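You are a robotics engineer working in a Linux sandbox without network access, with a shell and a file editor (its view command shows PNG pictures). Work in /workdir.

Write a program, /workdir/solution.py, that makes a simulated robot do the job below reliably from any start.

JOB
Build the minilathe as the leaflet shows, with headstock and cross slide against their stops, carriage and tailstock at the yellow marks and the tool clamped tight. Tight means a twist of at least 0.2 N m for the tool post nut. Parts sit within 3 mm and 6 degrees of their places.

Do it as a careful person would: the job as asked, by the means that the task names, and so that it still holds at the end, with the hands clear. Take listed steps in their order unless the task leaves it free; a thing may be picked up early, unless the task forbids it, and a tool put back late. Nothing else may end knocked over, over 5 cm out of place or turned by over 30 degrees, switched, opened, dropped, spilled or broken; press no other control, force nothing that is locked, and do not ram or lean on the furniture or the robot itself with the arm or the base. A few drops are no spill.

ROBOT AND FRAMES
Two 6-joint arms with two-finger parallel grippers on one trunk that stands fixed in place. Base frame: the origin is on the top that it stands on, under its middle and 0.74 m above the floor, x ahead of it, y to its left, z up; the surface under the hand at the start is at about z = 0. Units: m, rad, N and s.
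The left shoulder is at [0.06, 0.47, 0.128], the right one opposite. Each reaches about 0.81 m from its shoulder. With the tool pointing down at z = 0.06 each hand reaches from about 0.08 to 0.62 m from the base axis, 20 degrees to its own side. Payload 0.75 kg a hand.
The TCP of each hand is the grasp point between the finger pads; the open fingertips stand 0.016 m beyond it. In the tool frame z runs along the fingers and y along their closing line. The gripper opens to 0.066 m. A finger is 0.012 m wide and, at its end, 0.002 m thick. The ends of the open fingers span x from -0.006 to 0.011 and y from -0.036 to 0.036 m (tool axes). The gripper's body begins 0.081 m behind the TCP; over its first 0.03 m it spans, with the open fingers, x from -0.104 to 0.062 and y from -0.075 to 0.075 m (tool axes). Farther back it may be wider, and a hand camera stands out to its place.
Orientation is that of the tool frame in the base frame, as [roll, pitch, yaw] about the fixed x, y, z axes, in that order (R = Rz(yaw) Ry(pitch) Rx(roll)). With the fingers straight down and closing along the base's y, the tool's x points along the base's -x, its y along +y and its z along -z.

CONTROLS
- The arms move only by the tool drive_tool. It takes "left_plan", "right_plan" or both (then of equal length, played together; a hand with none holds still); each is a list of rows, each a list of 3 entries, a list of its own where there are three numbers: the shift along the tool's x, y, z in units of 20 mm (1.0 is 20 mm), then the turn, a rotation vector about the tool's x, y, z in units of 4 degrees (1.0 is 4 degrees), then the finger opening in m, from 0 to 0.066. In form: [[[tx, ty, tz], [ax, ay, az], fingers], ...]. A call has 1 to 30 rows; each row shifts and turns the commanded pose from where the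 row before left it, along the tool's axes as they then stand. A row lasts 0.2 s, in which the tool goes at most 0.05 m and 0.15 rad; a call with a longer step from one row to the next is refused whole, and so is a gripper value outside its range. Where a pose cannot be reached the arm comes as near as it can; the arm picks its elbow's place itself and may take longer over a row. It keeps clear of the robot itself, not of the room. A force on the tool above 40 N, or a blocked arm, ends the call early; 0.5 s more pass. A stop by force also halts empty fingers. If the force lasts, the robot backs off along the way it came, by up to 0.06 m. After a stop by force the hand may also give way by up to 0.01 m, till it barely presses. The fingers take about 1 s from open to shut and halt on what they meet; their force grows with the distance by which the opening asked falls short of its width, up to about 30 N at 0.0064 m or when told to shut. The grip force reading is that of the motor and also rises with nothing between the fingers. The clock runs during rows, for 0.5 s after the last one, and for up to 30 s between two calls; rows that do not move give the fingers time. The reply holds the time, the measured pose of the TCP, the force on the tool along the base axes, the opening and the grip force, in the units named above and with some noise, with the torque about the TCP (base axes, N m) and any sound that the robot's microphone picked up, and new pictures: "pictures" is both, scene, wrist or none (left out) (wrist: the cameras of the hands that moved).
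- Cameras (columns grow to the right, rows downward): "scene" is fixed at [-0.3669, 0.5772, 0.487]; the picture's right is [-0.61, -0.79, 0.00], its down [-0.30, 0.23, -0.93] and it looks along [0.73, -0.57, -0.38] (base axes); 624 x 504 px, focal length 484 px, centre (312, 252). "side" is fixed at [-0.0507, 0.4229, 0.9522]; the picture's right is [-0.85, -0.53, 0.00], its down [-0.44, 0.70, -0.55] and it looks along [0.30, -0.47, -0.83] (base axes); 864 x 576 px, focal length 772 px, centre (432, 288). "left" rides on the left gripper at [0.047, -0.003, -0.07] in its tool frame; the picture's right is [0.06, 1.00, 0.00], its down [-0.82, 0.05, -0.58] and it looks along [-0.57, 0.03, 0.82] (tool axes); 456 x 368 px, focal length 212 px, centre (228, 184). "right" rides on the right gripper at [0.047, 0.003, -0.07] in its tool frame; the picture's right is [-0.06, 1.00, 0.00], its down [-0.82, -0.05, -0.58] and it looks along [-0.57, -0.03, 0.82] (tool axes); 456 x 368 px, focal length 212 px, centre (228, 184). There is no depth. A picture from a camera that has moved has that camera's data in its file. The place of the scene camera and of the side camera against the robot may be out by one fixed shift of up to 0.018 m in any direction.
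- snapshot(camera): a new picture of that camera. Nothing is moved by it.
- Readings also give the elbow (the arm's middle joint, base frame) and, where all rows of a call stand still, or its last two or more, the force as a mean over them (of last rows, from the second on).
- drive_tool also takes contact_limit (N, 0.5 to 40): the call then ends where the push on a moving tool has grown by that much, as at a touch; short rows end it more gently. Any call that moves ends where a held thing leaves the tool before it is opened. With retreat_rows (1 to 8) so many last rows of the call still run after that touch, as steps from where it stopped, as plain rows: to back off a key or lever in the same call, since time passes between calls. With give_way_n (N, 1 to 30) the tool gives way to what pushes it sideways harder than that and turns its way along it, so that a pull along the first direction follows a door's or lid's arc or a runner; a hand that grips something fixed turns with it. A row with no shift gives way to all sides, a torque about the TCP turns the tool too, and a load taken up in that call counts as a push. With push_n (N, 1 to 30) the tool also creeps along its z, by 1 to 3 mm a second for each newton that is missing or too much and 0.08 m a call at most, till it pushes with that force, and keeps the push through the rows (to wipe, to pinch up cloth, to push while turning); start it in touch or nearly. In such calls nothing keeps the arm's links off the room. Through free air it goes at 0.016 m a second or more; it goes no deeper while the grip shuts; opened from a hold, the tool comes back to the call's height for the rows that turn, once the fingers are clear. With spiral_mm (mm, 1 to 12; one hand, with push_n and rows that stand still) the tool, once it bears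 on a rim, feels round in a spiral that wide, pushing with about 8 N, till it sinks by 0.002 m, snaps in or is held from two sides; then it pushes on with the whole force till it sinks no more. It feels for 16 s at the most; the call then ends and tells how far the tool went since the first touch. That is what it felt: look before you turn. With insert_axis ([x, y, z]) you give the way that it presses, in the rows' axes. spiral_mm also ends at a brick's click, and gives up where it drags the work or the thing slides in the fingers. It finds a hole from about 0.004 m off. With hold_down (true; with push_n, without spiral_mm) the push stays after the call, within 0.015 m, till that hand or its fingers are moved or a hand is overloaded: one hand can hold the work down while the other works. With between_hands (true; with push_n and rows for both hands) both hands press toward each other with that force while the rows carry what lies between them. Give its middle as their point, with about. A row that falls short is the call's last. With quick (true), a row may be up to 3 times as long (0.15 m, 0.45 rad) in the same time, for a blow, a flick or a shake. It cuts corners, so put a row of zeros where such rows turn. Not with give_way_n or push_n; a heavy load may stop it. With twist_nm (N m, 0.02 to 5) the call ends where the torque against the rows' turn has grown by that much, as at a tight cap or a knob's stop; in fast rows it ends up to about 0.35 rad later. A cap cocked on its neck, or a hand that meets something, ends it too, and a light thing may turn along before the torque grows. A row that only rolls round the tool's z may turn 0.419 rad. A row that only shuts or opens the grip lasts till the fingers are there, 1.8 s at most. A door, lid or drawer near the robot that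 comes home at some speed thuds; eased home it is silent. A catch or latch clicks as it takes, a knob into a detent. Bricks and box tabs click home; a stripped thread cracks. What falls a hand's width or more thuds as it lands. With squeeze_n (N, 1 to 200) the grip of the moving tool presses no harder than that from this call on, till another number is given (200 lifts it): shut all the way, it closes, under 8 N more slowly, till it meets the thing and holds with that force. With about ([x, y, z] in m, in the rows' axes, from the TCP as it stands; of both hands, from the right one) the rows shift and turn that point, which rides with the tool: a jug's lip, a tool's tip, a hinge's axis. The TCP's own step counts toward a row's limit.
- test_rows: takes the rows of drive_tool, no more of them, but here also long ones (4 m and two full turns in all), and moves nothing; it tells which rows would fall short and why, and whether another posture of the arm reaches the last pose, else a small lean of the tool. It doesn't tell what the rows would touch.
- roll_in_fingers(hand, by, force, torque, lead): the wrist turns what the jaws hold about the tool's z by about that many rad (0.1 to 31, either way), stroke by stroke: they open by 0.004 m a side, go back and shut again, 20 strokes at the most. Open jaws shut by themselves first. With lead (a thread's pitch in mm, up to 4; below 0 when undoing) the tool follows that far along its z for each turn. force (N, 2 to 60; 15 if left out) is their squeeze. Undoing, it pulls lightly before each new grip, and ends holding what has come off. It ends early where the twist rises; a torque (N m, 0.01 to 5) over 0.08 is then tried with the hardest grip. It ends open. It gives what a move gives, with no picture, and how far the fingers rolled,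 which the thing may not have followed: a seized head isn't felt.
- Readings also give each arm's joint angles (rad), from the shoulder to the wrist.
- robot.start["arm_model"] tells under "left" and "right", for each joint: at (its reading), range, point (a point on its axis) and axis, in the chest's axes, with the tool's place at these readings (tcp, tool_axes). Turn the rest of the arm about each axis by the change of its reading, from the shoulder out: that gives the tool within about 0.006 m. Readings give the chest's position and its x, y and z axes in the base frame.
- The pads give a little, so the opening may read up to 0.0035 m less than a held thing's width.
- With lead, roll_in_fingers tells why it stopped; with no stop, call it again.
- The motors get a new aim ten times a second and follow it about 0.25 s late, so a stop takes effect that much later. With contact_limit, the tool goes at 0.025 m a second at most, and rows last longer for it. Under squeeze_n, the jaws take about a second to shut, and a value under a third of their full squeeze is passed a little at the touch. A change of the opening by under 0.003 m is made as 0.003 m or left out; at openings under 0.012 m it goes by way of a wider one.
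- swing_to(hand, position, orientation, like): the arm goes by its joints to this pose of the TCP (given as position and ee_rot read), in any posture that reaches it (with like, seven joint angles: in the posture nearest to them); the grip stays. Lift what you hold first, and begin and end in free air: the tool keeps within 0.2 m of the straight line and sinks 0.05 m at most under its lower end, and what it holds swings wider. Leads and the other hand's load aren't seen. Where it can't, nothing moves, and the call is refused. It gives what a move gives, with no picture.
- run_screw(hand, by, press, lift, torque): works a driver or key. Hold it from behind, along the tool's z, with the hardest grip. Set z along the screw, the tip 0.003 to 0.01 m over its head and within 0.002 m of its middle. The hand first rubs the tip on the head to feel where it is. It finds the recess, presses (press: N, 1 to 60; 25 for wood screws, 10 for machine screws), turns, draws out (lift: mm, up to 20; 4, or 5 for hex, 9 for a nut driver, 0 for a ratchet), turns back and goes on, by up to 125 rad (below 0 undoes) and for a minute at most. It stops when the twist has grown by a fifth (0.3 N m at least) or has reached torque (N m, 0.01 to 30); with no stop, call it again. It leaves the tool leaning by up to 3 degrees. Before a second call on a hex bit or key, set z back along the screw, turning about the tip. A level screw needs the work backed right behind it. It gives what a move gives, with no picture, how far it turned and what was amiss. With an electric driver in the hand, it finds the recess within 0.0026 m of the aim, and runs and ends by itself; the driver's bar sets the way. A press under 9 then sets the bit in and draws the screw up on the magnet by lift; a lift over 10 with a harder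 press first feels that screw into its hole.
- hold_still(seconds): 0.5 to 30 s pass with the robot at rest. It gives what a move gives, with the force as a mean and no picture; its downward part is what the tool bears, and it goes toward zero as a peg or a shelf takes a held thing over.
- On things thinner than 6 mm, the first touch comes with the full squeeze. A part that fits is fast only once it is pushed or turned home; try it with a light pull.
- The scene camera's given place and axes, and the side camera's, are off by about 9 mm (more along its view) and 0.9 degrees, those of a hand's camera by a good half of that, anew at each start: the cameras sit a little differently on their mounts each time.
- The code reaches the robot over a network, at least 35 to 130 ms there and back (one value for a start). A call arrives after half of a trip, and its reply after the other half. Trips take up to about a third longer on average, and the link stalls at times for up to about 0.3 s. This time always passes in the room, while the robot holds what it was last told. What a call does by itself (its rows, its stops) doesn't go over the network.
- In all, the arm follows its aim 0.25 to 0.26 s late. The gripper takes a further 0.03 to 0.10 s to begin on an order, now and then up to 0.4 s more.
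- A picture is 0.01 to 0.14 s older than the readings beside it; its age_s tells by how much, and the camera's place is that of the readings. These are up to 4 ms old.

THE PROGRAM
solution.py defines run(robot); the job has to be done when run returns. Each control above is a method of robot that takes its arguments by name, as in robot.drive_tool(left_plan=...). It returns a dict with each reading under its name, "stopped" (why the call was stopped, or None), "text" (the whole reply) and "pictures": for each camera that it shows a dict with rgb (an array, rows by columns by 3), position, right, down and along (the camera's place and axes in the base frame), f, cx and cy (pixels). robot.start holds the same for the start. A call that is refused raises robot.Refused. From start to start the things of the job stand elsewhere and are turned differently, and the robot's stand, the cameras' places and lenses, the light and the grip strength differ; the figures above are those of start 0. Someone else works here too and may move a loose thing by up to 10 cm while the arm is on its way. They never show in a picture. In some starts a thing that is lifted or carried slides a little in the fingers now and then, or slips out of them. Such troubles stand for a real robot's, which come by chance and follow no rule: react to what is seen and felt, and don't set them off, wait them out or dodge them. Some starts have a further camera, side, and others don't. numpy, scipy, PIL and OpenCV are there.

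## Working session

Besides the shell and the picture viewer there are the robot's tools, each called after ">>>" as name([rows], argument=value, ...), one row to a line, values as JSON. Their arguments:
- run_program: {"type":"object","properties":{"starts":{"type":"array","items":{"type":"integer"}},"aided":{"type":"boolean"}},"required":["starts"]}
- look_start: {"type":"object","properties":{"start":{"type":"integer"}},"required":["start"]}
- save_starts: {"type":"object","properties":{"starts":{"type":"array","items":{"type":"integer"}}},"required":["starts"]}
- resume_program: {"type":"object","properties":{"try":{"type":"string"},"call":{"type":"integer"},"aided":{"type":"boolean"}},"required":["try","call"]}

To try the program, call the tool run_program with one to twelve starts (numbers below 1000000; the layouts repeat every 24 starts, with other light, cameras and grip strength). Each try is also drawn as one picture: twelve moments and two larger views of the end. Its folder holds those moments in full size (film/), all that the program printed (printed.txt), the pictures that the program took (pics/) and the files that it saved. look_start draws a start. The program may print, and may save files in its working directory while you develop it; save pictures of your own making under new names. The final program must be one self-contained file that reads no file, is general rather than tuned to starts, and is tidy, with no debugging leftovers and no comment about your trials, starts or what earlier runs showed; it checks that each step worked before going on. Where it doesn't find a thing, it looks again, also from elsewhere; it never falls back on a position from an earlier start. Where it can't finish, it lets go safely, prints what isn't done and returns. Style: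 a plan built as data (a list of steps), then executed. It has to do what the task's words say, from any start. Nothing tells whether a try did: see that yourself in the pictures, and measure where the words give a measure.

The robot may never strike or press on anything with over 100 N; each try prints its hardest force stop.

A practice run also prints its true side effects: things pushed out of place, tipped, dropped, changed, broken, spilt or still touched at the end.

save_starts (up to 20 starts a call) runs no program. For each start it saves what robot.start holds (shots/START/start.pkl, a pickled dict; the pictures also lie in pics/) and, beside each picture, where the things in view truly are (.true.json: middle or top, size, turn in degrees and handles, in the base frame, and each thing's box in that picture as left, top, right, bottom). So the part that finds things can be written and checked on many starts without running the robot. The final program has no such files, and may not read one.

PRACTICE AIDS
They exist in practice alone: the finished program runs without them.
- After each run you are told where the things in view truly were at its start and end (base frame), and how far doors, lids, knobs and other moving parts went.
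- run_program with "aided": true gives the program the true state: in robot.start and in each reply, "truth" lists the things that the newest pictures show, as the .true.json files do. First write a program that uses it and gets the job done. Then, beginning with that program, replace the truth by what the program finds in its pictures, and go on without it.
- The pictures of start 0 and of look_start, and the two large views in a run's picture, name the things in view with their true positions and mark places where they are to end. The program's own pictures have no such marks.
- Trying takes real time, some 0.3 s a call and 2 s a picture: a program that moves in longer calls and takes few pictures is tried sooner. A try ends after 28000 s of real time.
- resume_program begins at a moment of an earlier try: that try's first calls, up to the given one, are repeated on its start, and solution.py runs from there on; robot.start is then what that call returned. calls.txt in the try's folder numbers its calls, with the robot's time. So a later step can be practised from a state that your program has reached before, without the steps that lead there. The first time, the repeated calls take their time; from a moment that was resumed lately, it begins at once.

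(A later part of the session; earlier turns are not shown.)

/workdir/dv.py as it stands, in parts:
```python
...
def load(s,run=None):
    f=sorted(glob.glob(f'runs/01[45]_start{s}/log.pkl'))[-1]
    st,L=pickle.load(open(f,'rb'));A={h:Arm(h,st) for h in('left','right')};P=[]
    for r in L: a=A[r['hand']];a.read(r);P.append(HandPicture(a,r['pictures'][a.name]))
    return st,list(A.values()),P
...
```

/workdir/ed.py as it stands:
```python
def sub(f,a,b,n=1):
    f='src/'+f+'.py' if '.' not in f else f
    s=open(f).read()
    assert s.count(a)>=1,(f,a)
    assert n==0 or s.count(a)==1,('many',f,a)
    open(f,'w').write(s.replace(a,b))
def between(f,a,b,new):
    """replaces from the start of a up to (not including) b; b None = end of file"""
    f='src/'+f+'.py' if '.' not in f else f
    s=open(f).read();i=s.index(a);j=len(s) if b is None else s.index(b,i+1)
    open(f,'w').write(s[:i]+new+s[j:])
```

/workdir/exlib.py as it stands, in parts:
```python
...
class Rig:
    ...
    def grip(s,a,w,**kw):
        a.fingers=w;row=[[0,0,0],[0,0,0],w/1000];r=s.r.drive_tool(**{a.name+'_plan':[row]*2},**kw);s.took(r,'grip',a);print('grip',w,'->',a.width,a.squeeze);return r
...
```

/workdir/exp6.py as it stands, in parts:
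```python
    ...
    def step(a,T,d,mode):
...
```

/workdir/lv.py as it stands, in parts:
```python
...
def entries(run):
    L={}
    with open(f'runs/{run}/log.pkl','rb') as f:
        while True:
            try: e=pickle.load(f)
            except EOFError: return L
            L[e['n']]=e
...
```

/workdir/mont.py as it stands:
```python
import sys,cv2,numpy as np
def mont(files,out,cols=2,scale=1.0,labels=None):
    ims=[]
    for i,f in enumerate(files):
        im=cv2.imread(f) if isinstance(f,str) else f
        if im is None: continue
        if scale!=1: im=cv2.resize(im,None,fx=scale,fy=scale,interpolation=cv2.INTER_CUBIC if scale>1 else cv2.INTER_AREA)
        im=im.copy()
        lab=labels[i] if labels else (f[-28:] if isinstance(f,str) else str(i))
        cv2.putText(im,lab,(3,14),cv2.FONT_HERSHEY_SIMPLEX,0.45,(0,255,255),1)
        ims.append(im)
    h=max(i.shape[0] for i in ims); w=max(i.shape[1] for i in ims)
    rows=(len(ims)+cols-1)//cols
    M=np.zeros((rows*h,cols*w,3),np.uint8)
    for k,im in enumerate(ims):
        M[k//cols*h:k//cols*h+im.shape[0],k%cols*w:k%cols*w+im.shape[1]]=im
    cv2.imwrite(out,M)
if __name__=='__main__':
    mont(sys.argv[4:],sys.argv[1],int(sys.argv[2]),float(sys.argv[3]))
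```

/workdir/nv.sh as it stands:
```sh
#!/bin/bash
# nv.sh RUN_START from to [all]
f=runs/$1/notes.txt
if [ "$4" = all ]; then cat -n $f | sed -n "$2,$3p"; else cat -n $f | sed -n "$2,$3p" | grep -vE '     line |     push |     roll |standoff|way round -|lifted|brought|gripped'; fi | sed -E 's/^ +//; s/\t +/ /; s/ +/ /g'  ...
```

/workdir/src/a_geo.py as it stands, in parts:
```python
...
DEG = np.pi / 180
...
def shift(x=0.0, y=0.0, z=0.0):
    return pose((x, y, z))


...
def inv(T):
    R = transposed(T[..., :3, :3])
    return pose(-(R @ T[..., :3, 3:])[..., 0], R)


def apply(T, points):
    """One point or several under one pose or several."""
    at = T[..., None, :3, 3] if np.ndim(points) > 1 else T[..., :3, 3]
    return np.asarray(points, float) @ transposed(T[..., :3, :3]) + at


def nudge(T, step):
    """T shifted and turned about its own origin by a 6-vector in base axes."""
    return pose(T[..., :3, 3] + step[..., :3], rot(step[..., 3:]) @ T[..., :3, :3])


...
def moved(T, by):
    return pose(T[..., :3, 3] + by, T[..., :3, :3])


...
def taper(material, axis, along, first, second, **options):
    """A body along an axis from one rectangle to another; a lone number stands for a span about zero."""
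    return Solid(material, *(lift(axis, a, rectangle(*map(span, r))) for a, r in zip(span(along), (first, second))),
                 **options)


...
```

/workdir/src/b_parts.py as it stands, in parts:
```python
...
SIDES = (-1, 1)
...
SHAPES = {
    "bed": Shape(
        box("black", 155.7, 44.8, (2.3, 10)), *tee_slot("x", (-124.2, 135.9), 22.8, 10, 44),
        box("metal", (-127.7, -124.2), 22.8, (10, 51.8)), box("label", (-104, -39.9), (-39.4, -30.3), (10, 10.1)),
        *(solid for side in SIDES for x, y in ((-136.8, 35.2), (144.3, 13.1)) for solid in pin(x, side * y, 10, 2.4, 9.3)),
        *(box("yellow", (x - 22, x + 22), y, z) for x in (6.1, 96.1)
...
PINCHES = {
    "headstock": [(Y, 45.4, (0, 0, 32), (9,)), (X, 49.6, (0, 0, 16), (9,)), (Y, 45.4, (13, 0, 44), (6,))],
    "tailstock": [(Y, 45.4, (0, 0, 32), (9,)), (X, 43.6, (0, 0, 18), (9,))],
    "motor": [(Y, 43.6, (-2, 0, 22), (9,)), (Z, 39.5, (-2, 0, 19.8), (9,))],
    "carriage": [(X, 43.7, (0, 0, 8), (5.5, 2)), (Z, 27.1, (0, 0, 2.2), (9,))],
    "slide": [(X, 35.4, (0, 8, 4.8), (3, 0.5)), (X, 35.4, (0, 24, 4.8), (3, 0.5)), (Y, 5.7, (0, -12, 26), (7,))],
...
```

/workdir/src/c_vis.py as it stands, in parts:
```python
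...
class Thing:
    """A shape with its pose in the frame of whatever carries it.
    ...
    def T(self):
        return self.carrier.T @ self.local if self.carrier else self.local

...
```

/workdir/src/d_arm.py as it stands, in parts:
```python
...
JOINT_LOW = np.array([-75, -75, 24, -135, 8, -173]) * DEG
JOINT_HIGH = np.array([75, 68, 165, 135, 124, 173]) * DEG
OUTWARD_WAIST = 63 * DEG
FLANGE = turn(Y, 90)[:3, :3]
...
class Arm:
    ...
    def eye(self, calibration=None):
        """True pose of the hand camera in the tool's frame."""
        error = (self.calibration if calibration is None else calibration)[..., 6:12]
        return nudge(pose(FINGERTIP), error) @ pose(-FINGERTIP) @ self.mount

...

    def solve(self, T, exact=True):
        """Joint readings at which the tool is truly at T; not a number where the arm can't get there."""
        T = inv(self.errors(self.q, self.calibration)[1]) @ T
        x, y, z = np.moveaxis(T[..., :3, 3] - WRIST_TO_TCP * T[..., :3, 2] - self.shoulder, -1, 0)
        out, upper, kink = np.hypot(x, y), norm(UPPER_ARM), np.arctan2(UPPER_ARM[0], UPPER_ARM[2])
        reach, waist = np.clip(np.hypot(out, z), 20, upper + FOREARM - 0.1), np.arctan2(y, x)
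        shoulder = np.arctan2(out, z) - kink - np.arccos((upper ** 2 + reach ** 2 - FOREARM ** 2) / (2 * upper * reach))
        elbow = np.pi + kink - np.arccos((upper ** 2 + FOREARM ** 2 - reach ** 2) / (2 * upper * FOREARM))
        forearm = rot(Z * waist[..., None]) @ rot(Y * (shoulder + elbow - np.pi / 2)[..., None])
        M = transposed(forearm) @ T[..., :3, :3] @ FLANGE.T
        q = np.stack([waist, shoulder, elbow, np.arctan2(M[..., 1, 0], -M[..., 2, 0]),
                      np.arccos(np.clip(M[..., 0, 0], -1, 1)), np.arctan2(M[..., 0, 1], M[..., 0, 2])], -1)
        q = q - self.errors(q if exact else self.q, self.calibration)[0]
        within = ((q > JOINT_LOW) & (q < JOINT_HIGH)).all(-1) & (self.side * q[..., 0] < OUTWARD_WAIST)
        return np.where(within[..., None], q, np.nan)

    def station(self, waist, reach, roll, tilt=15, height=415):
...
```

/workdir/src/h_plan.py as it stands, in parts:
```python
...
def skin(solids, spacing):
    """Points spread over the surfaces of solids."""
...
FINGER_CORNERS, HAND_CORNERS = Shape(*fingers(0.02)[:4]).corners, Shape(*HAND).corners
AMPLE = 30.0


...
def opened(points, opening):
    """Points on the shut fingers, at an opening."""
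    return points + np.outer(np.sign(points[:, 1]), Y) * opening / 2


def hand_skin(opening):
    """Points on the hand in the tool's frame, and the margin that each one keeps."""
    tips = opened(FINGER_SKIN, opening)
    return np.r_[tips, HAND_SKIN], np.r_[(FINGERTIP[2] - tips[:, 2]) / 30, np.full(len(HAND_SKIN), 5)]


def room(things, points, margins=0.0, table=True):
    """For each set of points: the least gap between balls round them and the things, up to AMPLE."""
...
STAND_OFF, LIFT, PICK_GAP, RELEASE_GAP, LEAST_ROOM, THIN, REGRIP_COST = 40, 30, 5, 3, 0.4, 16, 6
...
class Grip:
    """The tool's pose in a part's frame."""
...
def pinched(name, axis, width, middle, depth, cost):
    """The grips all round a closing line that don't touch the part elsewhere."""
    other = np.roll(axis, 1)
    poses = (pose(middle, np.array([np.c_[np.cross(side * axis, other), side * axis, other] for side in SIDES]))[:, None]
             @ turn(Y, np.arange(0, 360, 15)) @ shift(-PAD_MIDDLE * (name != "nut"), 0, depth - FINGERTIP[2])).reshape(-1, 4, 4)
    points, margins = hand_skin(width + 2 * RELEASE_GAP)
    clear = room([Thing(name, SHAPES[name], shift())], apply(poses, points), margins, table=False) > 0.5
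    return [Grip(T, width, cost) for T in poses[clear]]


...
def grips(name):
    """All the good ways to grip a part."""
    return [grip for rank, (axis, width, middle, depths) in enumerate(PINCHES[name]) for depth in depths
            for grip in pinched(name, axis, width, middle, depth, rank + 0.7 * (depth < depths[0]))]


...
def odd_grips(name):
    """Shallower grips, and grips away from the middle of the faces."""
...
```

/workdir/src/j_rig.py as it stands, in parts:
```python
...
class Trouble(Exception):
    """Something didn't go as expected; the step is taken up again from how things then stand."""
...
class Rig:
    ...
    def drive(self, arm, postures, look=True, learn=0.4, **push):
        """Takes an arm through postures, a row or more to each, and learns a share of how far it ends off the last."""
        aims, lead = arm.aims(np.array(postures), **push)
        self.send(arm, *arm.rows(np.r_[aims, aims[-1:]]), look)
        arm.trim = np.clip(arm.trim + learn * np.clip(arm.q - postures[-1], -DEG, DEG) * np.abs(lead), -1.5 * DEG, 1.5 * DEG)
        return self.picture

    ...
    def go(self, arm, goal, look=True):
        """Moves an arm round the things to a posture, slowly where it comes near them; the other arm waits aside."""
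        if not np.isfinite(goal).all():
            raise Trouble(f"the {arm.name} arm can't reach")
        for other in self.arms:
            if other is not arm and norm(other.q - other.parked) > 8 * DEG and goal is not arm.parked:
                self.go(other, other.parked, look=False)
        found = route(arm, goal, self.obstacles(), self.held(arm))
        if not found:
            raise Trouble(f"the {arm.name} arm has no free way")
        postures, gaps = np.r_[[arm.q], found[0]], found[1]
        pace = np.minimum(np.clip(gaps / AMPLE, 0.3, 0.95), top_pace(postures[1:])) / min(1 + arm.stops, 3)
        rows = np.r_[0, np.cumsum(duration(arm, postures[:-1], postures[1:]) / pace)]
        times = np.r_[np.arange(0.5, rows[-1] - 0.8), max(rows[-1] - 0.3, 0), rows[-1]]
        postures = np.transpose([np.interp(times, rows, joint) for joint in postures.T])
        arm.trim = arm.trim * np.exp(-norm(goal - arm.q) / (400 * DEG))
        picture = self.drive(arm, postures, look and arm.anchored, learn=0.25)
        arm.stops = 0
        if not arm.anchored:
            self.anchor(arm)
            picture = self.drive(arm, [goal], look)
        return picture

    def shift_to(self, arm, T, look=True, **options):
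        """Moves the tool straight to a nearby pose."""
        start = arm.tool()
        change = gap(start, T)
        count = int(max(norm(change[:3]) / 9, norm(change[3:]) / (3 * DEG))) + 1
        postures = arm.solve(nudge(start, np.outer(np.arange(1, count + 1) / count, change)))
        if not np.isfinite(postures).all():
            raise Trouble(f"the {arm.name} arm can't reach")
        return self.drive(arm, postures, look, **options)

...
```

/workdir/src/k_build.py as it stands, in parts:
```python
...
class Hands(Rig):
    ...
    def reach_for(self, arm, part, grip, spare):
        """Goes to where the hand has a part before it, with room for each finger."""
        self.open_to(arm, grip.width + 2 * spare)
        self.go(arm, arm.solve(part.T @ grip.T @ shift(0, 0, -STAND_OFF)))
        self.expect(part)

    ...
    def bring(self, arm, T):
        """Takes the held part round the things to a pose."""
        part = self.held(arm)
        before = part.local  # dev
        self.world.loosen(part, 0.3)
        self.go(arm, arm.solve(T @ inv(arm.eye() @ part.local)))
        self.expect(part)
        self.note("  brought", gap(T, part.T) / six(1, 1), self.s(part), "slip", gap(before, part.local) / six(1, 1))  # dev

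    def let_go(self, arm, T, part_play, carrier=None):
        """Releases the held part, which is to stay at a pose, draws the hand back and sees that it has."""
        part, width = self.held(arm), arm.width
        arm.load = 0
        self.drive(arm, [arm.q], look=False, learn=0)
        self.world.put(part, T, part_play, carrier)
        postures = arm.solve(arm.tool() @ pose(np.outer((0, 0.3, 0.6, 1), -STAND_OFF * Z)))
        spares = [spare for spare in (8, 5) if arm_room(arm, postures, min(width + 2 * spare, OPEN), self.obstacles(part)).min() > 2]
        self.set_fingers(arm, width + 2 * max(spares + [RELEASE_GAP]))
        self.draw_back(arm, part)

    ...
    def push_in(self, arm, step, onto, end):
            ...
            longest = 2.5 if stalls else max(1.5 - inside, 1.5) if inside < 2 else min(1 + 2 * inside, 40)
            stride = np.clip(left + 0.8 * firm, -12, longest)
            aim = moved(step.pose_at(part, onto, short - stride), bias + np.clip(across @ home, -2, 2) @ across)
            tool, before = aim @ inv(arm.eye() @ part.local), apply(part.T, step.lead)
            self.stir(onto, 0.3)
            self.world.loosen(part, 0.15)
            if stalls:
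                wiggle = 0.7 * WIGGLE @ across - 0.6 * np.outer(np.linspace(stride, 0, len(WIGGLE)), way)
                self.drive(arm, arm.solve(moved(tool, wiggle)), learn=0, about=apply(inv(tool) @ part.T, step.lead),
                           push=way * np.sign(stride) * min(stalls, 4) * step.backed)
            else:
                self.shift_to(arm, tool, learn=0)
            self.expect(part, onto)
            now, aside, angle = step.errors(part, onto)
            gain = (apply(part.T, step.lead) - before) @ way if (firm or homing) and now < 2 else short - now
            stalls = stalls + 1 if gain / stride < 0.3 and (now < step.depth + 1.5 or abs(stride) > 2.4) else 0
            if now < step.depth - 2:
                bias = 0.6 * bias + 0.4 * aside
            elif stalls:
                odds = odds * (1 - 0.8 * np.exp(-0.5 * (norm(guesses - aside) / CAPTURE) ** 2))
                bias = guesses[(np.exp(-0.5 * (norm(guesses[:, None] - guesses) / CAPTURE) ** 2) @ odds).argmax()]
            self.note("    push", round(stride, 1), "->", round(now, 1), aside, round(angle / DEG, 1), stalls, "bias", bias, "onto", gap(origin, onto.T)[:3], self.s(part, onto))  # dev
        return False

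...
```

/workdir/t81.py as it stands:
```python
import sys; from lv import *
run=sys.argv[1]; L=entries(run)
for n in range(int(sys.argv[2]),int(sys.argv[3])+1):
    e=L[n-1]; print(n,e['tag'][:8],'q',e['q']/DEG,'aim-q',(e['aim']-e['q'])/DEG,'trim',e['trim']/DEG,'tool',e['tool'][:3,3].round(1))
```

```bash
cd /workdir; cat > t84.py <<'EOF'
from src.h_plan import *
import time,sys,pickle
t=time.time()
out={n:([g.T for g in grips(n)],[g.T for g in odd_grips(n)]) for n in PINCHES}
print(time.time()-t); print({n:(len(a),len(b)) for n,(a,b) in out.items()})
pickle.dump(out,open(sys.argv[1],'wb'))
EOF
OMP_NUM_THREADS=1 python3 t84.py /tmp/g0.pkl
python3 - <<'EOF'
from ed import *
sub('h_plan','''    points, margins = hand_skin(width + 2 * RELEASE_GAP)
    clear = room([Thing(name, SHAPES[name], shift())], apply(poses, points), margins, table=False) > 0.5
    return [Grip(T, width, cost) for T in poses[clear]]
''','''    opening, part = width + 2 * RELEASE_GAP, [Thing(name, SHAPES[name], shift())]
    points, margins = hand_skin(opening)
    poses = poses[room(part, apply(poses, points), margins, table=False) > 0.5]
    return [Grip(T, width, cost) for T in poses if room(part, apply(T, opened(BLADE_SWEEP, opening)), table=False) > 0.5]
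''')
sub('h_plan','''    """The grips all round a closing line that don't touch the part elsewhere."""''','''    """The grips all round a closing line that don't touch the part elsewhere, nor on the way to it."""''')
sub('h_plan','''AMPLE = 30.0
''','''BLADE_SWEEP = skin([taper("finger", "z", (-30, 16), ((-16, 18), (side * 0.01, side * 4)), ((-1.4, 8.3), (side * 0.01, side * 2)))
                    for side in SIDES], 4)
AMPLE = 30.0
''')
sub('j_rig','-1.5 * DEG, 1.5 * DEG)','-3 * DEG, 3 * DEG)')
sub('k_build','bias = 0.6 * bias + 0.4 * aside','bias = np.clip(0.6 * bias + 0.4 * aside, -1.5, 1.5)')
EOF
OMP_NUM_THREADS=1 python3 t84.py /tmp/g1.pkl; W=170 ./nv.sh 032_start92 338 352 all | cut -c1-170; grep -n "can't reach" -B3 runs/032_start{77,87,89}/notes.txt | cut -c1-170
```

```text
3.489459753036499
{'headstock': (130, 1734), 'tailstock': (84, 938), 'motor': (96, 1152), 'carriage': (132, 682), 'slide': (212, 1054), 'guard': (159, 789), 'gear': (96, 96), 'wheel': (96, 96), 'chuck': (96, 96), 'centre': (96, 96), 'post': (192, 480), 'tool': (144, 672), 'ring': (96, 96), 'nut': (96, 96), 'stop': (240, 1248)}
8.229031085968018
{'headstock': (130, 1730), 'tailstock': (82, 898), 'motor': (96, 1152), 'carriage': (130, 678), 'slide': (212, 1054), 'guard': (159, 789), 'gear': (96, 96), 'wheel': (96, 96), 'chuck': (96, 96), 'centre': (96, 96), 'post': (192, 480), 'tool': (144, 672), 'ring': (96, 96), 'nut': (96, 96), 'stop': (240, 1248)}
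338 1553 c633 p395 short -0.5 hand [1.23 0.24 2. ] home [ 0.66 -2.36] 0.89/94 0.97/64
339 1557 c636 p397 gripped [ 0.37 0.03 -0.59 0.06 0.07 -0.3 ] 0.89/92 width 24.9 25.4
340 1558 c637 p398 steered [ 0.39 -0.99 0. ]
341 1560 c638 p399 steered [-0.01 -0.01 0. ]
342 1565 c642 p400 released -1.0 [0.13 0.06 0. ] 0.1 0.91/71 home [ 0.23 0.24 -0. ]
343 1565 c642 p400 STEP tailstock
344 1565 c642 p400 ASIDE stop
345	tailstock: the stop can't be reached
346 1565 c642 p400 STEP tailstock
347 1565 c642 p400 plan tailstock right cost 23.9 rest 0 w 44 odd tilt 29 30
348 1584 c644 p401 standoff right [-4.47 2.06 0.97 0.37 0.13 -0.26] 0.90/307
349 1592 c650 p406 gripped [-0.19 -0.76 -0.19 0.13 0.13 -0.06] 0.88/305 width 43.8 43.6
350 1594 c652 p407 lifted [ 0.36 -1.27 -0.64 -0.23 -0. 0.64] 0.84/228 trim [-0.03 0.05 0.06 -0.23 -0.1 -0.05]
351 1594 c652 p407 plan tailstock right cost 14.7 rest 0 w 44 tilt 30 30
352 1598 c653 p408 brought [ 1.01 -2.7 -0.71 -0.39 -0.24 0.05] 0.90/227 slip [-0. 0.01 -0.04 0.05 0.06 -0.02]
runs/032_start77/notes.txt-123-   754 c228 p162 STEP motor
runs/032_start77/notes.txt-124-   754 c228 p162  plan motor right cost 6.2 drop 0 w 44   tilt 31 30
runs/032_start77/notes.txt-125-   761 c230 p163   standoff right [ 0.93 -0.67 -0.57  0.84  0.94  0.71] 0.92/293
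runs/032_start77/notes.txt:126:motor: the right arm can't reach
--
runs/032_start77/notes.txt-162-   880 c290 p206     top [ 0.41  0.05  0.83  0.08 -0.09  0.17] 0.62/210 0.00/0
runs/032_start77/notes.txt-163-   882 c291 p206   followed guard [  0.51 137.8 ] 0.69/138 [-11.51   1.15   1.74   1.05   5.2    1.93]
runs/032_start77/notes.txt-164-   882 c291 p207     line 10.7 [-20.5    5.71   0.  ] 5.5 0.69/138 0.00/0
runs/032_start77/notes.txt:165:guard: the right arm can't reach
--
runs/032_start87/notes.txt-344-  1685 c615 p407     push 18.0 -> 1.7 [0.  0.  1.1] 0.3 0 bias [0.03 0.   0.69] onto [ 0.16  4.66 -0.04] 0.71/9 0.79/121
runs/032_start87/notes.txt-345-  1686 c616 p408     push 1.7 -> 1.7 [ 0.14 -0.    1.13] 0.4 1 bias [ 0.08 -0.    0.86] onto [0.19 6.79 0.02] 0.78/12 0.77/119
runs/032_start87/notes.txt-346-  1689 c617 p409     push 1.7 -> 1.5 [ 0.05 -0.    1.02] 0.4 2 bias [ 0.07 -0.    0.92] onto [0.28 8.38 0.04] 0.70/13 0.71/123
runs/032_start87/notes.txt:347:centre: the right arm can't reach
--
runs/032_start89/notes.txt-113-   695 c217 p160 STEP motor
runs/032_start89/notes.txt-114-   695 c217 p160  plan motor left cost 33.0 rest 0 w 44  odd tilt 60 60
runs/032_start89/notes.txt-115-   707 c219 p161   standoff left [-1.97  0.73  0.93 -0.27  0.03  0.15] 0.92/73
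runs/032_start89/notes.txt:116:motor: the left arm can't reach
--
runs/032_start89/notes.txt-118-   712 c222 p164  plan motor left cost 40.2 rest 0 w 44  odd tilt 61 60
runs/032_start89/notes.txt-119-   716 c223 p165   standoff left [-0.48  0.54 -0.51  0.44 -0.01  0.09] 0.97/67
runs/032_start89/notes.txt-120-   721 c227 p168   gripped [-0.24  0.08 -0.28  0.09  0.35 -0.1 ] 0.93/80 width 44.0 43.6
runs/032_start89/notes.txt:121:motor: the left arm can't reach
```

```bash
cd /workdir; cat > t85.py <<'EOF'
from lv import *
for g in grips('tailstock'):
    if g.width<44 and g.T[0,1]>0: print(g.T[:3,2].round(2),g.T[:3,3].round(1),end=' ; ')
e=entries('032_start94')[318]; T=[T for n,T,c,s in e['things'] if n=='tailstock'][0]; print(); print(T.round(2)); print((inv(T)@e['tool']).round(2))
print(len(BLADE_SWEEP))
EOF
python3 t85.py; sed -n 1,107p src/a_geo.py | grep -n "def rod" -A14; grep -n "def distance" -A14 src/a_geo.py
```

```text
[0. 1. 0.] [ 0.  -7.  15.5] ; [0.   0.97 0.26] [ 0.  -6.1 13.8] ; [0.   0.87 0.5 ] [ 0.  -4.8 12.3] ; [0.   0.71 0.71] [ 0.  -3.2 11.3] ; [0.   0.5  0.87] [ 0.  -1.3 10.7] ; [0.   0.26 0.97] [ 0.   0.6 10.6] ; [0. 0. 1.] [ 0.   2.5 11. ] ; [ 0.   -0.26  0.97] [ 0.   4.2 11.9] ; [ 0.   -0.5   0.87] [ 0.   5.7 13.2] ; [ 0.   -0.71  0.71] [ 0.   6.7 14.8] ; [ 0.   -0.87  0.5 ] [ 0.   7.3 16.7] ; [ 0.   -0.97  0.26] [ 0.   7.4 18.6] ; [ 0. -1. -0.] [ 0.   7.  20.5] ; [ 0.   -0.97 -0.26] [ 0.   6.1 22.2] ; [ 0.   -0.87 -0.5 ] [ 0.   4.8 23.7] ; [ 0.    0.87 -0.5 ] [ 0.  -7.3 19.3] ; [ 0.    0.97 -0.26] [ 0.  -7.4 17.4] ; 
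[[   0.99    0.15   -0.    414.39]
 [  -0.15    0.99   -0.02 -519.86]
 [   0.      0.02    1.     11.64]
 [   0.      0.      0.      1.  ]]
[[-0.   -1.   -0.   -0.65]
 [-1.    0.   -0.    3.74]
 [ 0.    0.   -1.   67.81]
 [ 0.    0.    0.    1.  ]]
310
209:    def distance(self, points):
210-        """Lower bound of the distance of points from the surface; negative inside."""
211-        heights = points @ self.normals.T - self.offsets
212-        return np.maximum.reduceat(heights, self.first_face, axis=1).min(1)
213-
214-    def cast(self, eye, rays):
215-        """For unit rays from one point: range, normal and material of the first hit."""
216-        reach = np.full(len(rays), np.inf)
217-        normal = np.zeros((len(rays), 3))
218-        material = np.zeros(len(rays), int)
219-        for solid in self.solids:
220-            to_centre = solid.centre - eye
221-            near = np.flatnonzero(to_centre @ to_centre - (rays @ to_centre) ** 2 < solid.radius ** 2)
222-            if not near.size:
223-                continue
```

```bash
cd /workdir; python3 t81.py 032_start77 163 163; python3 t81.py 032_start77 207 207; python3 t81.py 032_start87 409 409; python3 t81.py 032_start89 161 161; python3 t81.py 032_start89 168 168; python3 -c "
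import pickle,numpy as np
s=pickle.load(open('runs/032_start77/start.pkl','rb'));print(np.degrees(s['arm_model']['right']['range']).round(0).tolist())"; python3 lv.py 032_start77 204 206 207 208 -S 1.4 -c 4
```

```text
163 take mot q [ 73.85  44.29  58.    15.69  48.11 -27.67] aim-q [ 0.22 -0.65 -0.51 -0.26 -0.76  0.29] trim [-0.08  0.08 -0.19  0.13  0.3  -0.07] tool [202.1 156.6  63.4]
207 mount gu q [  67.5   -11.63  124.1    34.32   68.84 -103.47] aim-q [ 0.06  0.11  0.17  0.26 -0.39 -0.08] trim [-0.02  0.02 -0.58  0.05  0.71  0.17] tool [  73.1 -174.5  145.8]
409 mount ce q [ 74.57  12.17 102.52 -14.89  48.15  -5.78] aim-q [-0.2   0.31 -0.62  0.07 -0.29  0.61] trim [ 0.11 -0.39 -0.46 -0.03  0.44 -0.46] tool [215.4 -41.7  95. ]
161 take mot q [-73.91  29.02 105.49 -11.17 104.21 171.77] aim-q [-0.02 -0.09  0.01  0.26  0.22  0.07] trim [ 0.04  0.08 -0.05 -0.02  0.02  0.2 ] tool [ 91.8 227.7  50. ]
168 take mot q [-75.07  29.38 110.78 -10.56  99.04 172.59] aim-q [ 0.01 -1.43  0.23 -0.13  0.05  0.31] trim [-0.    0.07 -0.08 -0.01  0.15  0.03] tool [ 83.1 247.7  29.7]
[[-175.0, 175.0], [-104.0, 70.0], [0.0, 0.0], [2.0, 178.0], [-175.0, 175.0], [-105.0, 126.0], [-175.0, 175.0]]
```

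View /workdir/v/a.png

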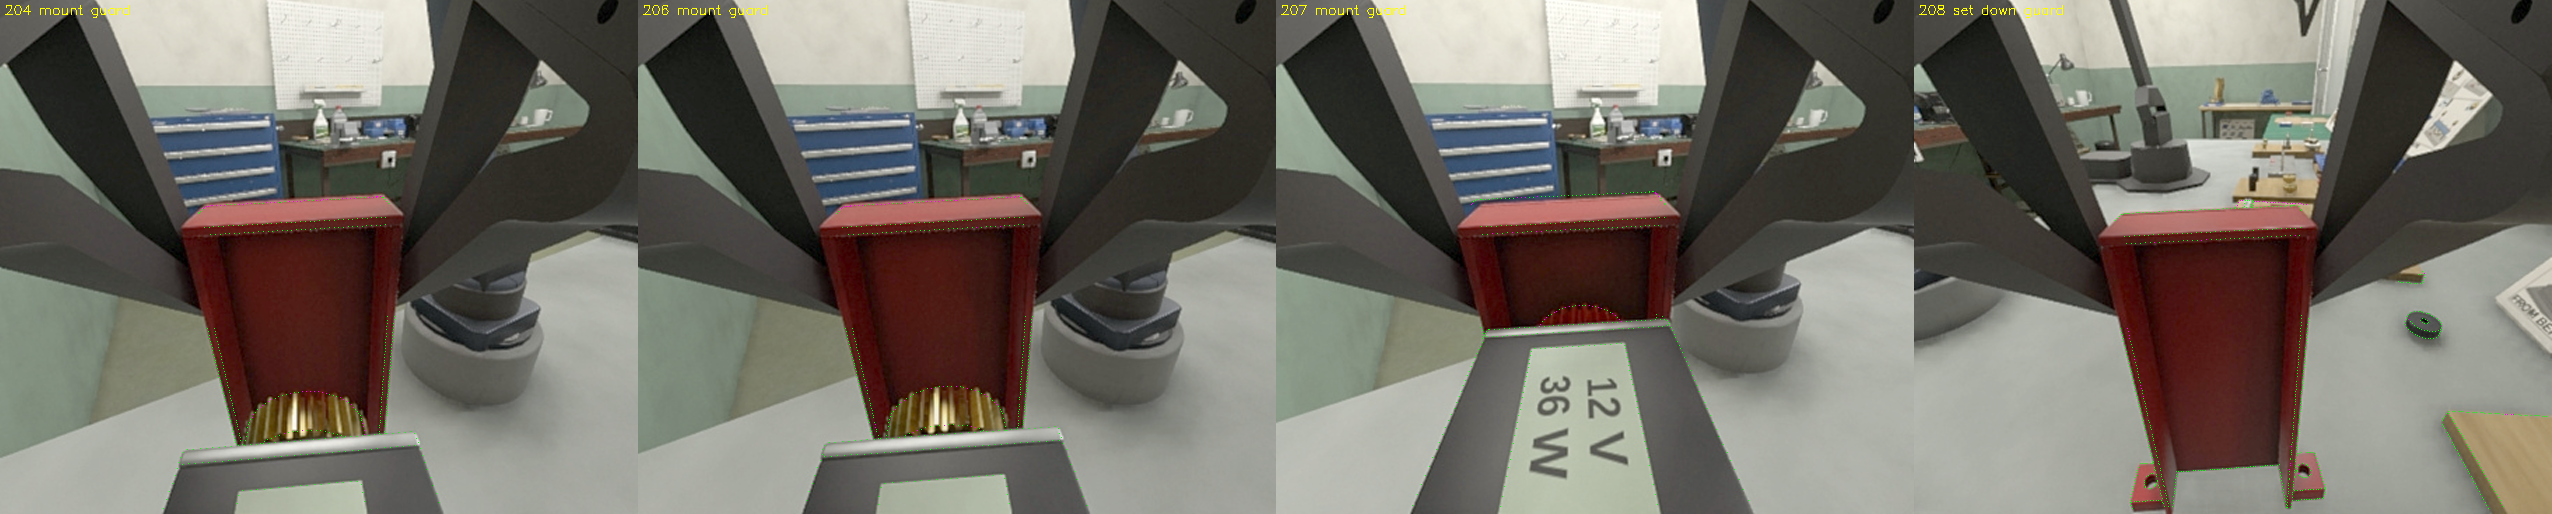

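```bash
cd /workdir; python3 - <<'EOF'
from ed import *
sub('d_arm','''    def solve(self, T, exact=True):
        """Joint readings at which the tool is truly at T; not a number where the arm can't get there."""''','''    def solve(self, T, exact=True, slack=0.0):
        """Joint readings at which the tool is truly at T; not a number where they pass their limits by over a slack."""''')
sub('d_arm','''        within = ((q > JOINT_LOW) & (q < JOINT_HIGH)).all(-1) & (self.side * q[..., 0] < OUTWARD_WAIST)
        return np.where(within[..., None], q, np.nan)
''','''        within = ((q > JOINT_LOW - slack) & (q < JOINT_HIGH + slack)).all(-1) & (self.side * q[..., 0] < OUTWARD_WAIST + slack)
        return np.where(within[..., None], q, np.nan)
''')
sub('d_arm','''OUTWARD_WAIST = 63 * DEG''','''OUTWARD_WAIST, SLACK = 63 * DEG, 1.6 * DEG''')
sub('j_rig','''        if not np.isfinite(goal).all():
            raise Trouble(f"the {arm.name} arm can't reach")
        for other''','''        if not np.isfinite(goal).all():
            raise Trouble(f"the {arm.name} arm can't reach")
        for other''')
sub('j_rig','''        postures = arm.solve(nudge(start, np.outer(np.arange(1, count + 1) / count, change)))
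        if not np.isfinite(postures).all():
            raise Trouble(f"the {arm.name} arm can't reach")
        return self.drive(arm, postures, look, **options)''','''        tools = nudge(start, np.outer(np.arange(1, count + 1) / count, change))
        return self.drive(arm, arm.solve(tools, slack=SLACK), look, **options)''')
sub('j_rig','''        aims, lead = arm.aims(np.array(postures), **push)''','''        if not np.isfinite(postures).all():
            raise Trouble(f"the {arm.name} arm can't reach")
        aims, lead = arm.aims(np.array(postures), **push)''')
sub('k_build','arm.solve(part.T @ grip.T @ shift(0, 0, -STAND_OFF)))','arm.solve(part.T @ grip.T @ shift(0, 0, -STAND_OFF), slack=SLACK))')
sub('k_build','arm.solve(T @ inv(arm.eye() @ part.local)))','arm.solve(T @ inv(arm.eye() @ part.local), slack=SLACK))')
sub('k_build','''                self.drive(arm, arm.solve(moved(tool, wiggle)), learn=0, about=apply(inv(tool) @ part.T, step.lead),
                           push=way * np.sign(stride) * min(stalls, 4) * step.backed)''','''                self.drive(arm, arm.solve(moved(tool, wiggle), slack=SLACK), learn=0,
                           push=way * np.sign(stride) * min(stalls, 4) * step.backed, about=apply(inv(tool) @ part.T, step.lead))''')
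sub('k_build','''(0, 0.3, 0.6, 1), -STAND_OFF * Z)))''','''(0, 0.3, 0.6, 1), -STAND_OFF * Z)), slack=SLACK)''')
EOF
W=170 ./nv.sh 032_start77 296 335 all | cut -c1-190; W=170 ./nv.sh 032_start79 1 14 all | cut -c1-250;  W=170 ./nv.sh 032_start79 252 275 all | cut -c1-250
```

```text
296 1246 c484 p346 lifted [-0.19 -0. -2.86 -0.04 -0.11 -0.13] 0.96/48 trim [ 0. 0.04 0.07 -0.05 -0.07 0.14]
297 1246 c484 p346 plan nut right cost 14.5 rest 0 w 25 tilt 31 30
298 1258 c485 p347 brought [ 0.14 0.93 2.18 0.53 -0.17 0.25] 0.96/48 slip [ 0.03 -0.07 0.14 0.49 0.19 -0.08]
299 1265 c491 p353 down [ 0.14 -0.08 -0.05 0.18 -0.38 0.03]
300 1270 c495 p354 lies [ 0.22 -0.59 0.53 0.86 -0.53 0.06] 0.91/66
301 1270 c495 p354 STEP nut
302 1270 c495 p354 plan nut right cost 6.2 screw 0 w 25 tilt 1 2
303 1283 c497 p355 standoff right [-0.37 -1.76 0.51 1.27 -0.24 0.42] 0.94/68
304 1290 c503 p360 gripped [ 0.66 -0.32 0.83 -0.26 -0.18 -0.11] 0.88/89 width 24.4 25.4
305 1292 c505 p361 lifted [ 0.94 1.02 0.47 0.85 -0.19 -0.15] 0.93/52 trim [ 0. 0.03 -0.14 0. 0.13 0. ]
306 1292 c505 p361 plan nut right cost 4.1 screw 0 w 24 tilt 2 1
307 1299 c506 p362 brought [ 2.01 1.04 1.84 -0.47 -0.27 0.01] 0.90/52 slip [ 0.1 0.35 0.54 -0.78 0.17 0.11]
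308 1301 c507 p363 line 18.2 [1.05 0.6 0.01] 0.2 0.89/52 0.92/52
309 1302 c508 p364 line 5.1 [ 0.3 0.6 -0.01] 0.3 0.90/52 0.98/35
310 1304 c509 p365 line 2.0 [-0.42 -0.29 -0. ] 0.5 0.91/51 0.97/35
311 1305 c510 p366 push 3.5 -> 8.1 [0.59 0.57 0. ] 0.4 0 bias [0. 0. 0.] onto [0.11 0.01 0.02] 0.91/51 0.97/32
312 1306 c511 p367 push 0.7 -> 7.6 [0.89 0.06 0.02] 0.1 0 bias [0.36 0.02 0.01] onto [ 0.11 -0.03 0.16] 0.91/52 0.96/33
313 1306 c511 p367 STEP nut
314 1308 c512 p367 stroke 160 [0.03] 24.2 24.2
315 1314 c514 p368 short 8.5 hand [-0.97 1.08 -0.33] home [-1.19 0.73] 0.11/89 0.91/54
316 1322 c515 p369 lost nut 0.13/88
317	nut: the nut isn't where it was
318 1330 c516 p370 MISSED [('nut', inf)]
319 1379 c526 p377 rough []
320 1555 c560 p405 rough []
321	nut: no nut is to be seen
322 1555 c560 p405 MISSED [('nut', inf)]
323 1601 c568 p412 rough []
324 1773 c601 p440 rough []
325	nut: no nut is to be seen
326 1773 c601 p440 MISSED [('nut', inf)]
327 1816 c609 p447 rough []
328	Traceback (most recent call last):
329 File "solution.py", line 2941, in run_
330 build_on(rig)
331 ~~~~~~~~^^^^^
332 File "solution.py", line 2912, in build_on
333 rig.build()
334 ~~~~~~~~~^^
335 File "solution.py", line 2817, in build
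1 131 c34 p28 missing ['headstock', 'motor', 'carriage', 'slide', 'post', 'ring', 'nut', 'tailstock', 'stop']
2 131 c34 p28 rough [[('motor', 2345, 0.83), ('headstock', 735, 0.64), ('tailstock', 740, 0.55)], [('post', 1045, 0.77)], [('carriage', 2447, 0.82)], [('headstock', 3970,
3 178 c37 p31 way round slide 3 -inf
4 178 c37 p31 close slide [166.18 92.51 26.06] 3 [('slide', 1065, 0.74)]
5 196 c40 p34 way round motor 3 -55.0
6 196 c40 p34 close motor [192.58 289.09 24.33] 3 [('motor', 4912, 0.83), ('headstock', 1079, 0.45), ('tailstock', 1640, 0.42)]
7 228 c46 p37 way round stop 3 -52.4
8 228 c46 p37 close stop [ 233.44 -597.8 22.52] 3 [('stop', 2265, 0.75)]
9 249 c50 p40 way round tailstock 3 -43.6
10 249 c50 p40 close tailstock [ 360.23 -582.77 25.5 ] 3 [('tailstock', 1541, 0.75), ('headstock', 768, 0.62), ('motor', -796, 0.41)]
11 271 c53 p43 way round headstock 3 -35.4
12 271 c53 p43 close headstock [ 428.67 -425.35 49.7 ] 3 [('headstock', 5429, 0.84), ('motor', 2011, 0.61), ('tailstock', 3720, 0.57)]
13 295 c56 p46 way round carriage 3 -121.3
14 295 c56 p46 close carriage [ 237.19 -353.48 29.12] 3 [('carriage', 4863, 0.81)]
252 1385 c455 p329 released -0.1 [-0.05 -0.11 -0. ] 0.2 0.80/57 home [-0.58 1.12 -0.01]
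253 1385 c455 p329 STEP ring
254 1572 c492 p357 rough [[('ring', 264, 0.34)], [('ring', 84, 0.0)]]
255 1599 c495 p360 way round ring 3 -inf
256 1599 c495 p360 close ring [ 294.46 -284.18 9.53] 3 [('ring', 1422, 0.37), ('ring', 1402, 0.38)]
257	ring: no ring is to be seen
258 1599 c495 p360 STEP ring
259 1774 c528 p388 rough [[('ring', 261, 0.37)], [('ring', 63, 0.35)]]
260 1797 c531 p391 way round ring 3 -inf
261 1797 c531 p391 close ring [ 312.93 -283.78 3.07] 3 [('ring', 139, 0.38), ('ring', 129, 0.34)]
262	ring: no ring is to be seen
263 1797 c531 p391 STEP ring
264	Traceback (most recent call last):
265 File "solution.py", line 2941, in run_
266 build_on(rig)
267 ~~~~~~~~^^^^^
268 File "solution.py", line 2912, in build_on
269 rig.build()
270 ~~~~~~~~~^^
271 File "solution.py", line 2821, in build
272 self.advance(step)
273 ~~~~~~~~~~~~^^^^^^
274 File "solution.py", line 2734, in advance
275 part = self.part_for(step)
```

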